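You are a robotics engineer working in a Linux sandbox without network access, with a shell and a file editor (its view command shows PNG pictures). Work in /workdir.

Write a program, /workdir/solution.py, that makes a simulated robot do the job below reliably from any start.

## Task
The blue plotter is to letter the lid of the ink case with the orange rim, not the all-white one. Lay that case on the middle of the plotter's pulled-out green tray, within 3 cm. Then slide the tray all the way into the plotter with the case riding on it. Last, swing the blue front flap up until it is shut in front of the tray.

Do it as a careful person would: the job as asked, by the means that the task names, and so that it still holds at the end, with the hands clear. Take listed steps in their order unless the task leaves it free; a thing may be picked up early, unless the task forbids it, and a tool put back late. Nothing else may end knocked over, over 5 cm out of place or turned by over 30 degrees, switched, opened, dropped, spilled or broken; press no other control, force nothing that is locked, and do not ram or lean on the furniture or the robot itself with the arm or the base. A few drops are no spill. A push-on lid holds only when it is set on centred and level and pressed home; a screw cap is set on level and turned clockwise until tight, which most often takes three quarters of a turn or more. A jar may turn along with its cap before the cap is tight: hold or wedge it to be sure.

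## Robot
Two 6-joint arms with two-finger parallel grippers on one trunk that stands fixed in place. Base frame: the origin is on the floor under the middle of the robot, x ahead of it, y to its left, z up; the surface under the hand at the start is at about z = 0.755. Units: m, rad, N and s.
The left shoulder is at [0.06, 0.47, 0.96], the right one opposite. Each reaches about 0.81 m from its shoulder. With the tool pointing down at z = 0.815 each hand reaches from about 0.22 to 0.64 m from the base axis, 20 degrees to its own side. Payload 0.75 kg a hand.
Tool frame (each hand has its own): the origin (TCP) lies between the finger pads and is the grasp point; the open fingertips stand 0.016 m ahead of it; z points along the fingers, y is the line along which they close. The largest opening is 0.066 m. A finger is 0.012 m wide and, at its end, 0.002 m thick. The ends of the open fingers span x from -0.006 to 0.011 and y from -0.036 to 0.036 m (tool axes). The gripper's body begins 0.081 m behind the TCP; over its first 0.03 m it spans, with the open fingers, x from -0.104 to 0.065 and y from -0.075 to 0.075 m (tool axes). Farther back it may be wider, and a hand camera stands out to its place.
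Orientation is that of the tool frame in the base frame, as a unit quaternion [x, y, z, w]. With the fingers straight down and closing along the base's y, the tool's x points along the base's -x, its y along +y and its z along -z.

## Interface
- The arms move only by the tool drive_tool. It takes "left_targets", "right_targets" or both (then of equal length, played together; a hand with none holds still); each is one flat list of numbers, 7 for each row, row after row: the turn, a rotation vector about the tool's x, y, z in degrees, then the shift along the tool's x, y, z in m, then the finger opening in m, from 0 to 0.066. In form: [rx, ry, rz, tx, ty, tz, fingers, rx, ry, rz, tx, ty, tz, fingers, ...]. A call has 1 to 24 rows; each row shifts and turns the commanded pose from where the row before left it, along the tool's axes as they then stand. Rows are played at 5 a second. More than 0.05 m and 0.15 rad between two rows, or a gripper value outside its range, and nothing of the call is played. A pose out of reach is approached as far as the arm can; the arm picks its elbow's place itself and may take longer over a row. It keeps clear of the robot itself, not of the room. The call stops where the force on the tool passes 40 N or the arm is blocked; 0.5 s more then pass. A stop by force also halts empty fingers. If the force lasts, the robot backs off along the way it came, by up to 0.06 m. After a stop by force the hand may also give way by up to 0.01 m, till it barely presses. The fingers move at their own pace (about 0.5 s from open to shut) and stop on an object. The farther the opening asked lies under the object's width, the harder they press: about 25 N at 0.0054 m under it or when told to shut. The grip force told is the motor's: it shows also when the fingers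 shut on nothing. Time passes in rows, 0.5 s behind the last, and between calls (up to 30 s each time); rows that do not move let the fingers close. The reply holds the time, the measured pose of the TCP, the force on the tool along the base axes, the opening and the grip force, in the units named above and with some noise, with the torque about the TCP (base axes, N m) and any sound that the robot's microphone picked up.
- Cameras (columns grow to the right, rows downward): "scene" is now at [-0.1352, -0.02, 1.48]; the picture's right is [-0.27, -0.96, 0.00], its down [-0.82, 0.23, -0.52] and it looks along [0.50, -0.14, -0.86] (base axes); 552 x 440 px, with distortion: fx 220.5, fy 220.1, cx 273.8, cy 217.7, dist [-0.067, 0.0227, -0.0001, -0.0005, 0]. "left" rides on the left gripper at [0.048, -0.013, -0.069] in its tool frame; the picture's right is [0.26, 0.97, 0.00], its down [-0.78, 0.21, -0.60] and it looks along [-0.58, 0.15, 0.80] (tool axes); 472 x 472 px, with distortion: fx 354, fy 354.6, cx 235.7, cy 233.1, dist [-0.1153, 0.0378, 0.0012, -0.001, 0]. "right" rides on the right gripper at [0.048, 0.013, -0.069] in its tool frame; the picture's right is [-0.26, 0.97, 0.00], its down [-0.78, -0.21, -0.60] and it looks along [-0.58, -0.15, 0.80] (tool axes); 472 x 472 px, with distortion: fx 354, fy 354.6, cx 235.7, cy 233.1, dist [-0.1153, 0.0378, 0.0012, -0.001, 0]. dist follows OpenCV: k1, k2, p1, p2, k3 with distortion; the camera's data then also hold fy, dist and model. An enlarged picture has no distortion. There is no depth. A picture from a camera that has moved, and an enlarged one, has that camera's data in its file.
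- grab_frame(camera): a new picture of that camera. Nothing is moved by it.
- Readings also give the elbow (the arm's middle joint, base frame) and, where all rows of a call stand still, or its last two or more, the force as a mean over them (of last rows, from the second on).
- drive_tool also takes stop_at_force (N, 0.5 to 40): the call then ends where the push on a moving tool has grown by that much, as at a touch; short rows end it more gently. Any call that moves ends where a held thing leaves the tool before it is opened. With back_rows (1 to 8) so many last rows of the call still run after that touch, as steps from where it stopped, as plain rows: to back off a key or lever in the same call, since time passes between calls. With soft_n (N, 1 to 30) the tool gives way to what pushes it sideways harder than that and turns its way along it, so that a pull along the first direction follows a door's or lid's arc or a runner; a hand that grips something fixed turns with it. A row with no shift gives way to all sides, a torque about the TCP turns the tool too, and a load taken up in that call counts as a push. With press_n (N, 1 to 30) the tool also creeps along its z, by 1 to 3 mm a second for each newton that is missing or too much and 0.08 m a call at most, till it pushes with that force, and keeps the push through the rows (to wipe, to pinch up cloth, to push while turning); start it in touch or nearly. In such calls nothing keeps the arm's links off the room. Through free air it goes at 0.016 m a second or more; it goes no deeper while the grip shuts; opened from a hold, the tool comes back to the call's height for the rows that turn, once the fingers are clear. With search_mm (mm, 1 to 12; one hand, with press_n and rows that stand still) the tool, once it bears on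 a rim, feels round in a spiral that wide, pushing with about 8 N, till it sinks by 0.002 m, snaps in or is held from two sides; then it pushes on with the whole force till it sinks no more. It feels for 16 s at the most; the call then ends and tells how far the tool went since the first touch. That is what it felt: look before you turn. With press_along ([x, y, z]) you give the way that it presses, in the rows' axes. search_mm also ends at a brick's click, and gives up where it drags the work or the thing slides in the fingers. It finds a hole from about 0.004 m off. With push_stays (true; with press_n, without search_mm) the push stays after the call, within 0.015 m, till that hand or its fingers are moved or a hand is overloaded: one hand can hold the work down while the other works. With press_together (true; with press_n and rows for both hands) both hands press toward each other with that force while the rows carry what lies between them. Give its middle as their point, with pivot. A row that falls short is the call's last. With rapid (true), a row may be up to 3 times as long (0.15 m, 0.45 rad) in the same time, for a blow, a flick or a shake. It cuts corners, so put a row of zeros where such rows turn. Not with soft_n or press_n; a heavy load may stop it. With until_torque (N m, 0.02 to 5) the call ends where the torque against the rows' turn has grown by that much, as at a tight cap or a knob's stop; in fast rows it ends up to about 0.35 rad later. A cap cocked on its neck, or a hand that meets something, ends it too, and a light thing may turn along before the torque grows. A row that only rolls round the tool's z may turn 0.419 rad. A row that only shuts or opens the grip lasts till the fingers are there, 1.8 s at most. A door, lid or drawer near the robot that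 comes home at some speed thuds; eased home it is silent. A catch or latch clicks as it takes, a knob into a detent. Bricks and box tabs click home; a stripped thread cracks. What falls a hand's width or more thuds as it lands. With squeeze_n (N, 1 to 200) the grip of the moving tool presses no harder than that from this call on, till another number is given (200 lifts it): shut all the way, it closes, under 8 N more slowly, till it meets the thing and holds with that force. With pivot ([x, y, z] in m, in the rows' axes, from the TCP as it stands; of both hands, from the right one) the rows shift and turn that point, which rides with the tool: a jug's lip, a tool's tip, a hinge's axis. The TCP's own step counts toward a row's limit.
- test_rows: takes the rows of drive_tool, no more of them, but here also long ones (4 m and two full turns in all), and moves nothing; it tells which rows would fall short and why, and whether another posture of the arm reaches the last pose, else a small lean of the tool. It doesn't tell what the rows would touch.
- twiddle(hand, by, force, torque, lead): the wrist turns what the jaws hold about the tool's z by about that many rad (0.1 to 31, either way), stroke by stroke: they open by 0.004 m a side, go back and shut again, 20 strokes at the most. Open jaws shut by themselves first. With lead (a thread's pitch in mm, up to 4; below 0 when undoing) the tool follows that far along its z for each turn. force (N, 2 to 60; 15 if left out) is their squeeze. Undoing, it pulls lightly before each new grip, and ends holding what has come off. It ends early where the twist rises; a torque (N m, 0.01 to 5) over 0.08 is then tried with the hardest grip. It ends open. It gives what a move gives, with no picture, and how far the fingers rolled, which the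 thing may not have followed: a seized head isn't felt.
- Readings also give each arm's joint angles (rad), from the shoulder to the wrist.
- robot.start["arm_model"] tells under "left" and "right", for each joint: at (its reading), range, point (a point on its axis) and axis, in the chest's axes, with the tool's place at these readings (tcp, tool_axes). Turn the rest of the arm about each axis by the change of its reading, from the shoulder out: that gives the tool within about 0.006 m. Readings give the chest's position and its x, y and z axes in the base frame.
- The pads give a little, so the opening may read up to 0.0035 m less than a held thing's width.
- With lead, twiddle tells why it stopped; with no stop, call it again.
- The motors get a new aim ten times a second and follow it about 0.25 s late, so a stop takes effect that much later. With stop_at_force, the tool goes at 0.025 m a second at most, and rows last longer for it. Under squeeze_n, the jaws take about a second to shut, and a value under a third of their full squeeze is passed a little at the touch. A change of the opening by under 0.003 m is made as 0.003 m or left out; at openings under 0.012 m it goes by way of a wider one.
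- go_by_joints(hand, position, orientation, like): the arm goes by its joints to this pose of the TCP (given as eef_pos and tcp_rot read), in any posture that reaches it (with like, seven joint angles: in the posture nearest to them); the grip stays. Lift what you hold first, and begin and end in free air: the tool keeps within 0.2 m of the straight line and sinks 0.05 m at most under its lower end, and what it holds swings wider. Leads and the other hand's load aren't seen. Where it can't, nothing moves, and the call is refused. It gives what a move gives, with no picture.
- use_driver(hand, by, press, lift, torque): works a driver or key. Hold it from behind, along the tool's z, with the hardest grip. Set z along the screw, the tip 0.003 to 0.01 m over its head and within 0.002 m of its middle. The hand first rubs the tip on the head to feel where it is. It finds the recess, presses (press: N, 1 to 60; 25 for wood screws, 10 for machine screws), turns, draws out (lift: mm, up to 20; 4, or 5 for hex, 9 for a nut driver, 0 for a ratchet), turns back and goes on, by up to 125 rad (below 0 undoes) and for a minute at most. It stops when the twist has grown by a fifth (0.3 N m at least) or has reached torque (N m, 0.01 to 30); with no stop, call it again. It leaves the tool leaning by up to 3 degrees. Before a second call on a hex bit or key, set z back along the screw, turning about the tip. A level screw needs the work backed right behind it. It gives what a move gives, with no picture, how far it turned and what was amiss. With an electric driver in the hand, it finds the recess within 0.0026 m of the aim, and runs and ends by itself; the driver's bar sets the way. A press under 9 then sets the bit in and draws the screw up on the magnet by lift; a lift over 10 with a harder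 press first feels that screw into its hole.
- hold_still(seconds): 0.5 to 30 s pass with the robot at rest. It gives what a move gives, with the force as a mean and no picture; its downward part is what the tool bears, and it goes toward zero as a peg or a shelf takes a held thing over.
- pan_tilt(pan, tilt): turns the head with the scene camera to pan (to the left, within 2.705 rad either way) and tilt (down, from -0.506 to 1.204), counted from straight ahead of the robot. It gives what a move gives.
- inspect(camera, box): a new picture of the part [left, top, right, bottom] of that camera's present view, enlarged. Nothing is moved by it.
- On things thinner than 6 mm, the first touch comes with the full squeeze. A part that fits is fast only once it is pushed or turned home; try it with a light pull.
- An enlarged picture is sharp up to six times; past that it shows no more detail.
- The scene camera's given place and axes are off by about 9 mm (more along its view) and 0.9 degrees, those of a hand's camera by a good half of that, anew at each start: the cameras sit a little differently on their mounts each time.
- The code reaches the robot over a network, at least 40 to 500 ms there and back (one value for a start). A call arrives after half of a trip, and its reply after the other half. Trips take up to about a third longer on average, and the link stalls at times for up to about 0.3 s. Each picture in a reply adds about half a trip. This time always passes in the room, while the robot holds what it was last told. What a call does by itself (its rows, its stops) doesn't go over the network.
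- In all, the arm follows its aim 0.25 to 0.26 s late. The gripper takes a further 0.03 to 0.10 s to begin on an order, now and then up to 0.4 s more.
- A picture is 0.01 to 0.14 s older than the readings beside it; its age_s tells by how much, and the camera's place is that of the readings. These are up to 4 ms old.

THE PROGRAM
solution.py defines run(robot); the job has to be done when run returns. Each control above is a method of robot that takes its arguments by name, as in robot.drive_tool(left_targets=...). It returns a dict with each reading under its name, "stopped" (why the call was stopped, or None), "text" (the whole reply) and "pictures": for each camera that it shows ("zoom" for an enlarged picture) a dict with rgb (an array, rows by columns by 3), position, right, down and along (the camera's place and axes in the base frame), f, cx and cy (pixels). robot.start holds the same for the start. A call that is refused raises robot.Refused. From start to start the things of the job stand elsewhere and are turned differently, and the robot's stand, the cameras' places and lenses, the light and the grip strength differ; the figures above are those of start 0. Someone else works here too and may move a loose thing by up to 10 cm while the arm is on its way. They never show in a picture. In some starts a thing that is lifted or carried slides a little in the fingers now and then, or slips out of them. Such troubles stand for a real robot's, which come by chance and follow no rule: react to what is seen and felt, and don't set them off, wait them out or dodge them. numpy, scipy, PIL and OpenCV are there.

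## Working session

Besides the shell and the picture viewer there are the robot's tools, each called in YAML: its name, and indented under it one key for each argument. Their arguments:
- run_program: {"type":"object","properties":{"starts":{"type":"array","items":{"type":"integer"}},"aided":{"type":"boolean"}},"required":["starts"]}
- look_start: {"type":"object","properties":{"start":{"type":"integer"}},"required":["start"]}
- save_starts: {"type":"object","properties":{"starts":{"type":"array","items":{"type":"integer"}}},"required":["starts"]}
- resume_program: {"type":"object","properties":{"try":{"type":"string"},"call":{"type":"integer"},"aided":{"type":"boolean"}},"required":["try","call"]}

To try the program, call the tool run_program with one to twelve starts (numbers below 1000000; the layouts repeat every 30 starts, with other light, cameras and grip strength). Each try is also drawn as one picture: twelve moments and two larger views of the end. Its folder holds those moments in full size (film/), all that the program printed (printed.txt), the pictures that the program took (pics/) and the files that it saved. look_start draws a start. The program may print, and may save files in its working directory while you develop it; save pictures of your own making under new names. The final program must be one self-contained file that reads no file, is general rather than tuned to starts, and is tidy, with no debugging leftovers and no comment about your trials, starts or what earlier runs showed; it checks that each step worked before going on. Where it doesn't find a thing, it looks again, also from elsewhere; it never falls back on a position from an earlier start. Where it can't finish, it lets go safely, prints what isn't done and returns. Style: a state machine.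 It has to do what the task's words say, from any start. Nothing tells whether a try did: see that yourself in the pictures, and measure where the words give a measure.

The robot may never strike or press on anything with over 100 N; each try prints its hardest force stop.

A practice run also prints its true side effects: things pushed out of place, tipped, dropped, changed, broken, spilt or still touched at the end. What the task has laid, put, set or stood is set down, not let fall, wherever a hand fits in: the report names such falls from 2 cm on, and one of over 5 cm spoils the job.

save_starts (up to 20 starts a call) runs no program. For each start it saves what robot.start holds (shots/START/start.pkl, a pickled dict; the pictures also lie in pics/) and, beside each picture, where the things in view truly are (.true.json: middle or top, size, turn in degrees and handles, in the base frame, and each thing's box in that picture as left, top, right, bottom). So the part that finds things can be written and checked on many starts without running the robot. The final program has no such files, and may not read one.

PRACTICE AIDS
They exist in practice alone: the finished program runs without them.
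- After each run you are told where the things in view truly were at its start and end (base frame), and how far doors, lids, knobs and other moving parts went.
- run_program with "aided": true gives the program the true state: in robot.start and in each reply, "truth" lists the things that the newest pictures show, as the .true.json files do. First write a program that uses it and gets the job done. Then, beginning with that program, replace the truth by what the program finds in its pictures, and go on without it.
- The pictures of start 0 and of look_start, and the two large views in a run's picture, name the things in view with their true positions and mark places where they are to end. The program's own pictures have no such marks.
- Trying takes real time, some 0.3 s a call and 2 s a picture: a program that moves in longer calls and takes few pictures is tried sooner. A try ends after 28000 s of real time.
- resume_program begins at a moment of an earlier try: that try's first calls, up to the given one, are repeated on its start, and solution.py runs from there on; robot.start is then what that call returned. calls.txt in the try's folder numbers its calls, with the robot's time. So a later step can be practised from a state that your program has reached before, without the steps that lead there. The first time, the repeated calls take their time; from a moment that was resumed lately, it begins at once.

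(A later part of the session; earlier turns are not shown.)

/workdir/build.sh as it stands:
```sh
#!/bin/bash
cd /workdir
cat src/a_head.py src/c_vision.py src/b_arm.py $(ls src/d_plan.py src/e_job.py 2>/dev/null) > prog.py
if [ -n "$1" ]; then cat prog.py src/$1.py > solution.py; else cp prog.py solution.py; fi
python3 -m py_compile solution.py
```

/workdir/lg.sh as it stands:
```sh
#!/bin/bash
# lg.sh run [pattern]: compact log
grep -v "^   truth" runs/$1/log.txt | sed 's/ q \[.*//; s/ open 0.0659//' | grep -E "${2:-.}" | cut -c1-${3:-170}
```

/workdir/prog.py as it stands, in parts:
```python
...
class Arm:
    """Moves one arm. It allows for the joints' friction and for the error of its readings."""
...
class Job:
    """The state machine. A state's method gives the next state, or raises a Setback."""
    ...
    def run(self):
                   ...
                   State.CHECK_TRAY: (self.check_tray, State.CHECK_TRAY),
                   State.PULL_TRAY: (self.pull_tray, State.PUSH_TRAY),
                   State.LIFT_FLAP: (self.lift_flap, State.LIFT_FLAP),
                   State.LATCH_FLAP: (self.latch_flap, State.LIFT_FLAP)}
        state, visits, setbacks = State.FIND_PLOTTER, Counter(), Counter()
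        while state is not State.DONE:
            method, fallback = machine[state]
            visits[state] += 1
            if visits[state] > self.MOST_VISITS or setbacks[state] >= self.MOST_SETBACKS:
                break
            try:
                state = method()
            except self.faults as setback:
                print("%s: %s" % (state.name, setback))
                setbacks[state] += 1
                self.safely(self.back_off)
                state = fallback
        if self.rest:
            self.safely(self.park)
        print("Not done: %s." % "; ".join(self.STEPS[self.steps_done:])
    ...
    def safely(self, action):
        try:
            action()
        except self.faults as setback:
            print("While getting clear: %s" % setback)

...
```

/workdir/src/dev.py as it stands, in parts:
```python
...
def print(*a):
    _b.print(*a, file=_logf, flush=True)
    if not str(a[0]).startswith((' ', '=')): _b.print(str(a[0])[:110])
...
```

```bash
cd /workdir && for s in 113 80 92 103 106 101 114 116; do echo "--- $s"; grep -A60 "== check_case" runs/020_start$s/log.txt | grep -E "== check|find_orange|orange_middle|pull" | cut -c1-110 | tr '\n' '|'; echo; grep -c BIGERR runs/020_start$s/log.txt; done; ./lg.sh 020_start113 "^==|plan_next|find_orange|BIGERR|^[A-Z]|pressed" | head -50
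```

```text
--- 113
== check_case  (call 51, t 60.4)|  find_orange_case -> (-0.0073 0.0045 0.8045) h30.4 s1.1 [0.2s]|== check_tray  (call 77, t 93.2)|  orange_middle -> [-0.0127  0.0059] [0.0s]|
0
--- 80
== check_case  (call 69, t 109.4)|  find_orange_case -> (0.0001 0.0058 0.8036) h30.1 s0.3 [0.1s]|== check_tray  (call 91, t 145.9)|  orange_middle -> [0.0009 0.007 ] [0.0s]|
1
--- 92
== check_case  (call 29, t 39.1)|  find_orange_case -> (-0.0045 0.0031 0.8048) h1.4 s1.1 [0.2s]|== check_tray  (call 54, t 76.7)|  orange_middle -> [-0.0025  0.0021] [0.0s]|
1
--- 103
== check_case  (call 35, t 55.1)|  find_orange_case -> (-0.0014 0.0005 0.8038) h30.2 s1.0 [0.2s]|== check_tray  (call 57, t 88.2)|  orange_middle -> [0.0001 0.0014] [0.0s]|
0
--- 106
== check_case  (call 28, t 30.9)|  find_orange_case -> (-0.0042 0.0076 0.8032) h-12.6 s1.1 [0.2s]|== check_tray  (call 56, t 69.2)|  orange_middle -> [-0.0023  0.0067] [0.0s]|
0
--- 101
== check_case  (call 50, t 73.6)|  find_orange_case -> (0.0049 0.0027 0.8033) h28.3 s0.4 [0.1s]|== check_tray  (call 72, t 104.8)|  orange_middle -> [0.0055 0.0038] [0.0s]|
0
--- 114
== check_case  (call 45, t 54.1)|  find_orange_case -> (-0.0034 -0.0007 0.8055) h-0.1 s1.2 [0.2s]|== check_tray  (call 70, t 87.6)|  orange_middle -> [-0.0011 -0.001 ] [0.0s]|
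0
--- 116
== check_case  (call 81, t 105.6)|  find_orange_case -> (0.0035 -0.0006 0.8041) h28.1 s0.7 [0.1s]|== check_tray  (call 97, t 129.8)|  orange_middle -> [ 0.0006 -0.0005] [0.0s]|
0
== find_plotter  (call 0, t 0.0)
== find_case  (call 5, t 7.2)
  find_orange_case -> (-0.1086 0.1635 0.7733) h-89.3 s0.3 [0.2s]
== approach  (call 7, t 7.2)
  plan_next_move -> Transfer right cost 0.71 tilt 33 roll 0 goal (0.0000 0.0000 0.8060) h-150.0 s0.0 [0.1s]
== survey  (call 7, t 7.2)
  find_orange_case -> (-0.1015 0.1621 0.7679) h91.0 s3.0 [0.1s]
== grasp  (call 12, t 16.2)
  find_orange_case -> (-0.0993 0.2209 0.7738) h-88.9 s0.7 [0.2s]
GRASP: the case is not where it was
== back_off  (call 15, t 18.9)
== find_case  (call 16, t 20.8)
  find_orange_case -> (-0.0984 0.2208 0.7740) h90.7 s0.2 [0.1s]
== approach  (call 18, t 22.8)
  plan_next_move -> Drag right cost 6.23 [ 0.1212 -0.07    0.    ] tilt [42. 45. 45. 38. 38.] [1.1s]
  find_orange_case -> (-0.1026 0.2203 0.7720) h91.5 s1.1 [0.2s]
== drag  (call 20, t 26.3)
  find_orange_case -> (-0.1013 0.2213 0.7740) h91.6 s0.1 [0.1s]
  pressed 0.004264777556829075 tip [-0.0986  0.2096  0.7827] F [-26.6  -5.1   7.6] clicked False
== approach  (call 30, t 38.7)
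  plan_next_move -> Transfer right cost 0.26 tilt 25 roll 0 goal (0.0000 0.0000 0.8060) h-150.0 s0.0 [0.1s]
  find_orange_case -> (-0.1690 0.0964 0.7767) h92.0 s0.6 [0.1s]
== grasp  (call 32, t 40.1)
  find_orange_case -> (-0.1694 0.0960 0.7742) h92.2 s0.3 [0.1s]
  find_orange_case -> (-0.1687 0.0963 0.7745) h-87.8 s0.2 [0.1s]
== carry  (call 38, t 45.7)
== check_hold  (call 39, t 46.8)
  find_orange_case -> (-0.1662 0.0938 0.7890) h-87.8 s0.4 [0.1s]
== check_hold  (call 42, t 51.8)
  find_orange_case -> (-0.0015 0.0022 0.8234) h-149.8 s3.9 [0.1s]
== set_down  (call 43, t 51.8)
  pressed 0.012209455732150255 tip [-0.0003  0.0047  0.8036] F [ 1.4  3.  15.7] clicked False
== check_case  (call 51, t 60.4)
== survey  (call 51, t 60.4)
  find_orange_case -> (-0.0073 0.0045 0.8045) h30.4 s1.1 [0.2s]
== push_tray  (call 53, t 62.4)
== sight_white_case  (call 53, t 62.4)
== feel_table  (call 56, t 68.5)
  pressed 0.007608059020451908 tip [-0.1041  0.0024  0.7666] F [-22.  -11.8  12.5] clicked False
  pressed 0.012405113044966186 tip [ 0.0614 -0.0019  0.7931] F [18.4 13.1 -7.5] clicked False
== check_tray  (call 77, t 93.2)
== lift_flap  (call 79, t 94.2)
== feel_table  (call 80, t 95.8)
  pressed 0.005031416433430847 tip [-0.0622 -0.0829  0.7651] F [-19.9  -8.1  15.6] clicked False
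  pressed 0.006195556242577126 tip [-0.0373 -0.0787  0.7672] F [14.6 14.6 -7.2] clicked False
== latch_flap  (call 99, t 114.0)
  pressed 0.014003254939200797 tip [ 0.0493 -0.0802  0.8467] F [14.2 17.3 -6.4] clicked True
Done.
```

```bash
cd /workdir && ./lg.sh 020_start80 "^==|plan_next|find_orange|orange_mid|BIGERR|^[A-Z]|STOP" 130 | head -70
```

```text
== find_plotter  (call 0, t 0.0)
== find_case  (call 5, t 6.5)
  find_orange_case -> (-0.1124 0.1714 0.7693) h179.6 s2.6 [0.1s]
== approach  (call 7, t 6.5)
  plan_next_move -> Transfer left cost 3.09 tilt 25 roll 0 goal (-0.1850 -0.1000 0.7740) h-180.0 s0.0 [1.0s]
== survey  (call 7, t 6.5)
  BIGERR lead [ 0.0006 -0.0032 -0.0284  0.0185 -0.0018 -0.0052] miss [ 0.0055  0.0132  0.0244 -0.0245 -0.0006  0.0138] trail {1: a
  find_orange_case -> (-0.1141 0.1696 0.7742) h-1.2 s1.6 [0.1s]
== grasp  (call 13, t 22.4)
  find_orange_case -> (-0.1126 0.1696 0.7744) h-0.9 s0.1 [0.1s]
  find_orange_case -> (-0.1123 0.1689 0.7746) h179.0 s0.1 [0.1s]
== carry  (call 19, t 31.0)
== check_hold  (call 20, t 32.4)
  find_orange_case -> (-0.1148 0.1743 0.7944) h178.4 s0.4 [0.1s]
== check_hold  (call 23, t 39.4)
  find_orange_case -> (-0.1858 -0.0988 0.7822) h179.9 s0.7 [0.1s]
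== set_down  (call 24, t 39.4)
  find_orange_case -> (-0.1816 -0.0984 0.7760) h0.2 s0.9 [0.1s]
== approach  (call 31, t 49.1)
  plan_next_move -> Transfer right cost 0.37 tilt 18 roll 0 goal (0.0000 0.0000 0.8060) h-165.0 s0.0 [0.1s]
== survey  (call 33, t 57.3)
  find_orange_case -> (-0.1804 -0.0945 0.7735) h1.8 s0.4 [0.2s]
== grasp  (call 38, t 65.5)
  find_orange_case -> None [0.1s]
  find_orange_case -> None [0.1s]
  find_orange_case -> None [0.1s]
GRASP: the case is not where it was
== back_off  (call 46, t 74.9)
== find_case  (call 47, t 77.6)
  find_orange_case -> (-0.1321 -0.0544 0.7706) h1.2 s0.3 [0.2s]
== approach  (call 49, t 79.5)
  plan_next_move -> Transfer right cost 0.17 tilt 18 roll 0 goal (0.0000 0.0000 0.8060) h-150.0 s0.0 [0.1s]
  find_orange_case -> (-0.1325 -0.0588 0.7738) h1.3 s0.1 [0.1s]
== grasp  (call 51, t 82.8)
  find_orange_case -> (-0.1337 -0.0603 0.7749) h1.5 s0.1 [0.1s]
  find_orange_case -> (-0.1342 -0.0606 0.7745) h1.5 s0.0 [0.1s]
== carry  (call 56, t 90.2)
== check_hold  (call 57, t 91.5)
  find_orange_case -> (-0.1338 -0.0649 0.7904) h2.0 s0.8 [0.1s]
== check_hold  (call 60, t 97.0)
  find_orange_case -> (0.0003 0.0013 0.8266) h-150.1 s0.5 [0.1s]
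== set_down  (call 61, t 97.0)
== check_case  (call 69, t 109.4)
== survey  (call 69, t 109.4)
  find_orange_case -> (0.0001 0.0058 0.8036) h30.1 s0.3 [0.1s]
== push_tray  (call 71, t 111.3)
== sight_white_case  (call 71, t 111.3)
== feel_table  (call 74, t 118.4)
== check_tray  (call 91, t 145.9)
  orange_middle -> [0.0009 0.007 ] [0.0s]
== lift_flap  (call 93, t 147.5)
== feel_table  (call 94, t 149.9)
== latch_flap  (call 112, t 173.0)
Done.
```

```bash
cd /workdir && for d in runs/0{12,13,14,15,16,17,19,20}_*; do [ -f $d/log.txt ] && grep -A40 "== latch_flap" $d/log.txt | grep -E "pressed|STOP" | head -3 | awk '{printf "%s ", substr($2,1,6)}'; done; echo; for d in runs/0{16,17,19,20}_*; do grep -A14 "== latch_flap" $d/log.txt | grep -E "follow" | awk '{for(i=1;i<=NF;i++) if($i=="F"){s=""; for(j=i+1;$j!="open";j++) s=s" "$j; gsub(/[\[\]]/,"",s); split(s,a," "); f=sqrt(a[1]^2+a[2]^2+a[3]^2); if(f>m)m=f}} END{printf "%.0f ", m}'; done; echo; python3 -m pyflakes prog.py 2>&1 | head; awk 'length>110{print FILENAME": "FNR": "length}' src/[a-e]_*.py
```

```text
0.0075 0.0017 0.0062 0.0219 0.0057 0.0072 0.0079 0.0130 0.0133 0.0071 0.0033 0.0063 0.0226 0.0280 0.0345 0.0255 0.0202 0.0152 0.0158 0.0191 0.0096 0.0040 0.0074 0.0137 0.0069 0.0039 0.0045 0.0196 0.0166 0.0068 0.0031 0.0290 0.0070 0.0121 0.0190 0.0134 0.0069 0.0120 0.0086 0.0073 0.0160 0.0061 0.0049 0.0123 0.0084 0.0222 0.0101 0.0096 0.0104 0.0069 0.0120 0.0298 0.0098 0.0071 0.0140 0.0099 0.0136 0.0103 0.0132 
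20 28 27 19 28 26 25 24 19 27 25 22 26 36 24 24 24 20 33 25 16 21 22 30 30 18 0 23 24 32 22 28 20 23 19 23 25 32 
python3.13: No module named pyflakes
```

View /workdir/runs/020_start114/film.png

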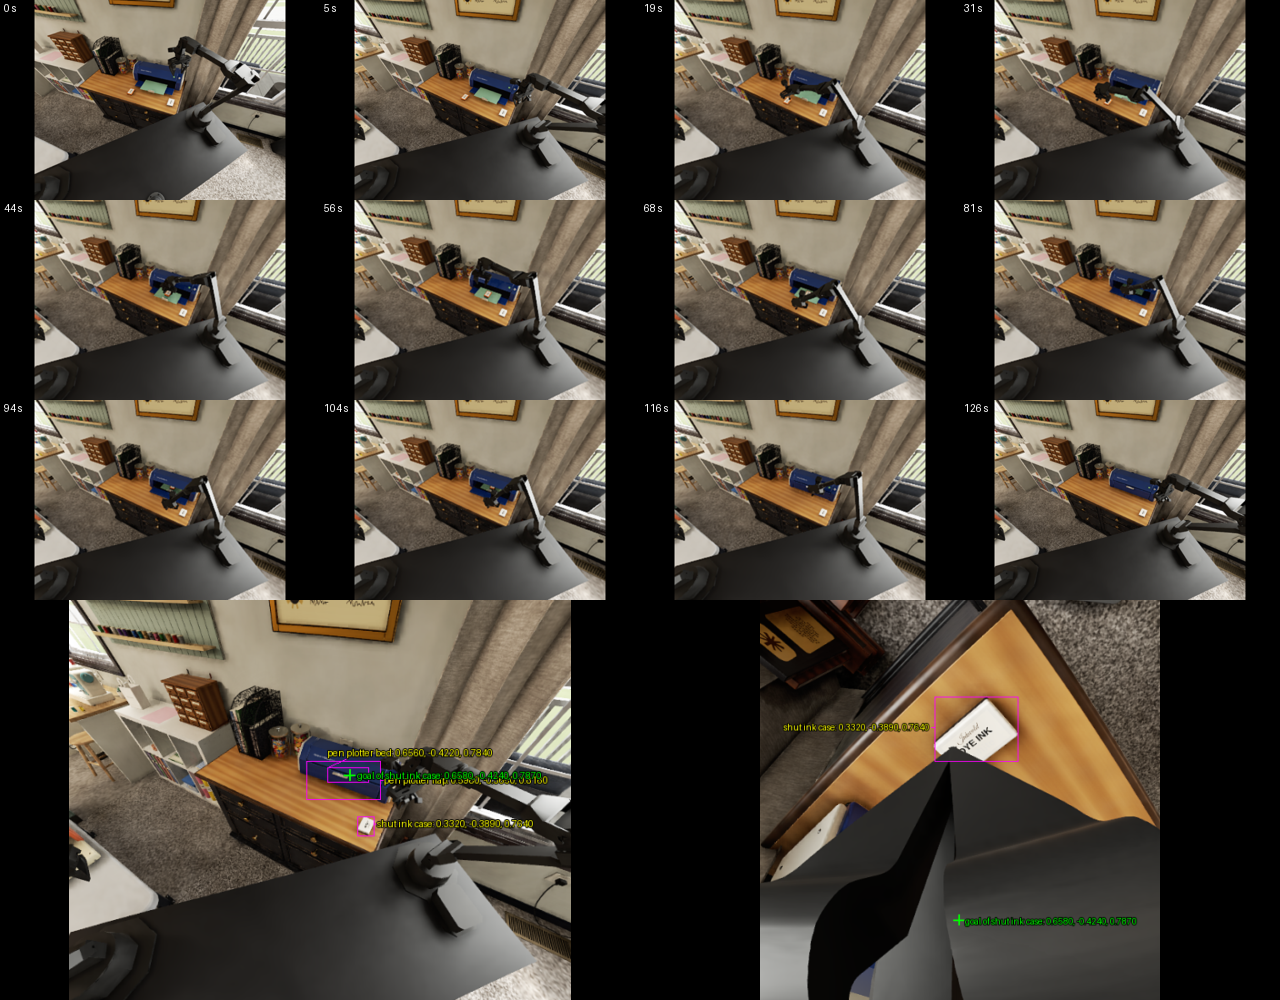

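```bash
cd /workdir && cp src/dev.py src/deaf.py && cat >> src/deaf.py <<'E'
_play = Arm.play
_deaf = {"on": False, "visits": 0}
def _pl(self, *a, **k):
    r = _play(self, *a, **k)
    if _deaf["on"]: self.clicked = False
    return r
Arm.play = _pl
_latch = Job.latch_flap
def _la(self):
    _deaf["visits"] += 1
    if _deaf["visits"] > 1:
        self.stance.arm.clicked = True
    _deaf["on"] = _deaf["visits"] == 1
    try: return _latch(self)
    finally: _deaf["on"] = False
Job.latch_flap = _la
E
./build.sh deaf
```

```text
(no output)
```

run_program:
  starts: [106,103]

```text
start 106: the program ran to its end; ended at 157 s after 140 calls; force stops 3, the hardest at 40 N; side effects: none; picture: runs/021_start106/film.png
truly, at the start (base frame, m): shut ink case middle [0.45, -0.65, 0.764], turned 89.0 degrees; pen plotter bed middle [0.265, -0.727, 0.784], slid to 0.135 (shut 0.0, open 0.135); pen plotter flap middle [0.265, -0.733, 0.774], turned to 90.0 degrees (shut 0.0, open 90.0); credenza top right drawer middle [0.266, -0.703, 0.621], slid to 0.0 (shut 0.0, open 0.315); pen plotter middle [0.265, -0.865, 0.839], turned -180.0 degrees
truly, at the end (base frame, m): shut ink case middle [0.273, -0.862, 0.796], turned 77.0 degrees; pen plotter bed middle [0.266, -0.868, 0.784], slid to 0.0 (shut 0.0, open 0.135); pen plotter flap middle [0.268, -0.787, 0.816], turned to -0.0 degrees (shut 0.0, open 90.0); pen plotter start button middle [0.095, -0.809, 0.895], slid to -0.0 (shut 0.0, open 0.003); pen plotter power button middle [0.045, -0.808, 0.895], slid to -0.0 (shut 0.0, open 0.003)
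truly, parts that move: pen plotter bed slides from 0 (shut) to 135 (open) mm: 135 at the start, -0 to 135 on the way, 0 at the end; pen plotter flap turns from 0 (shut) to 90 (open) degrees: 90 at the start, -0 to 90 on the way, -0 at the end; credenza top right drawer slides from 0 (shut) to 315 (open) mm: 0 at the start, 0 to 0 on the way, 0 at the end; pen plotter power button slides from 0 (shut) to 3 (open) mm: -0 at the start, -0 to -0 on the way, -0 at the end; pen plotter start button slides from 0 (shut) to 3 (open) mm: -0 at the start, -0 to -0 on the way, -0 at the end; credenza top left drawer slides from 0 (shut) to 315 (open) mm: 0 at the start, 0 to 0 on the way, 0 at the end; credenza middle right drawer slides from 0 (shut) to 315 (open) mm: 0 at the start, 0 to 0 on the way, 0 at the end; credenza middle left drawer slides from 0 (shut) to 315 (open) mm: 0 at the start, 0 to 0 on the way, 0 at the end
LATCH_FLAP: the flap did not click shut
Done.

start 103: the program ran to its end; ended at 197 s after 141 calls; force stops 3, the hardest at 47 N; side effects: none; picture: runs/021_start103/film.png
truly, at the start (base frame, m): shut ink case middle [0.175, 0.674, 0.764], turned -137.0 degrees; pen plotter mat top [0.47, 0.633, 0.787], turned -45.0 degrees; pen plotter bed middle [0.468, 0.631, 0.784], slid to 0.135 (shut 0.0, open 0.135); pen plotter flap middle [0.472, 0.635, 0.774], turned to 90.0 degrees (shut 0.0, open 90.0); jar lid middle [0.265, 1.057, 0.919], turned -135.0 degrees; wired paper posy middle [0.265, 1.057, 0.861], turned -15.0 degrees; wired paper posy middle [0.265, 1.057, 0.832], turned -55.0 degrees; craft book middle [0.208, 1.122, 0.858], turned -45.0 degrees; mesh magazine file middle [0.196, 1.147, 0.92], turned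 -45.0 degrees; flower jar middle [0.265, 1.057, 0.83], turned -135.0 degrees; craft book middle [0.19, 1.139, 0.854], turned -45.0 degrees; wired paper posy middle [0.265, 1.057, 0.803], turned -95.0 degrees; craft book middle [0.14, 1.189, 0.9], turned -45.0 degrees; jar lid middle [0.389, 1.032, 0.934], turned -135.0 degrees; craft book middle [0.122, 1.207, 0.896], turned -45.0 degrees; wired paper posy middle [0.265, 1.057, 0.774], turned -135.0 degrees
truly, at the end (base frame, m): shut ink case middle [0.56, 0.722, 0.796], turned 45.0 degrees; pen plotter bed middle [0.565, 0.727, 0.784], slid to 0.0 (shut 0.0, open 0.135); pen plotter flap middle [0.508, 0.67, 0.816], turned to -0.0 degrees (shut 0.0, open 90.0)
truly, parts that move: pen plotter bed slides from 0 (shut) to 135 (open) mm: 135 at the start, -0 to 135 on the way, 0 at the end; pen plotter flap turns from 0 (shut) to 90 (open) degrees: 90 at the start, -0 to 90 on the way, -0 at the end; credenza top right drawer slides from 0 (shut) to 315 (open) mm: 0 at the start, 0 to 0 on the way, 0 at the end; credenza top left drawer slides from 0 (shut) to 315 (open) mm: 0 at the start, 0 to 0 on the way, 0 at the end; credenza middle right drawer slides from 0 (shut) to 315 (open) mm: 0 at the start, 0 to 0 on the way, 0 at the end; pen plotter power button slides from 0 (shut) to 3 (open) mm: -0 at the start, -0 to -0 on the way, -0 at the end; pen plotter start button slides from 0 (shut) to 3 (open) mm: -0 at the start, -0 to -0 on the way, -0 at the end; pen plotter carriage slides from -170 (shut) to 170 (open) mm: 150 at the start, 150 to 150 on the way, 150 at the end
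GRASP: the case is not where it was
LATCH_FLAP: the flap did not click shut
Done.
```

```bash
cd /workdir && python3 - <<'E'
p='src/e_job.py'; s=open(p).read()
s=s.replace('''            if visits[state] > self.MOST_VISITS or setbacks[state] >= self.MOST_SETBACKS:
                break
''','''            if visits[state] > self.MOST_VISITS or setbacks[state] >= self.MOST_SETBACKS:
                self.safely(self.back_off)
                break
''')
open(p,'w').write(s)
E
./build.sh dev; rm -rf src_v15; cp -r src src_v15
python3 - <<'E'
import ast,re,collections
src=open('/workdir/prog.py').read(); t=ast.parse(src)
names=collections.Counter(re.findall(r'[A-Za-z_]\w*',src))
defs=[n.name for n in ast.walk(t) if isinstance(n,(ast.FunctionDef,ast.ClassDef))]+[x.id for n in ast.walk(t) if isinstance(n,ast.Assign) for tg in n.targets for x in ast.walk(tg) if isinstance(x,ast.Name)]+[a.asname or a.name for n in ast.walk(t) if isinstance(n,(ast.Import,ast.ImportFrom)) for a in n.names]
print('once:',sorted({d for d in defs if names[d]<2}))
for f in ast.walk(t):
    if isinstance(f,ast.FunctionDef):
        st={x.id for x in ast.walk(f) if isinstance(x,ast.Name) and isinstance(x.ctx,ast.Store)}|{a.arg for a in f.args.args}
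        ld={x.id for x in ast.walk(f) if isinstance(x,ast.Name) and isinstance(x.ctx,ast.Load)}
        if st-ld-{'_','self'}: print(f.name,st-ld-{'_','self'})
E
```

```text
once: ['HANDS']
```

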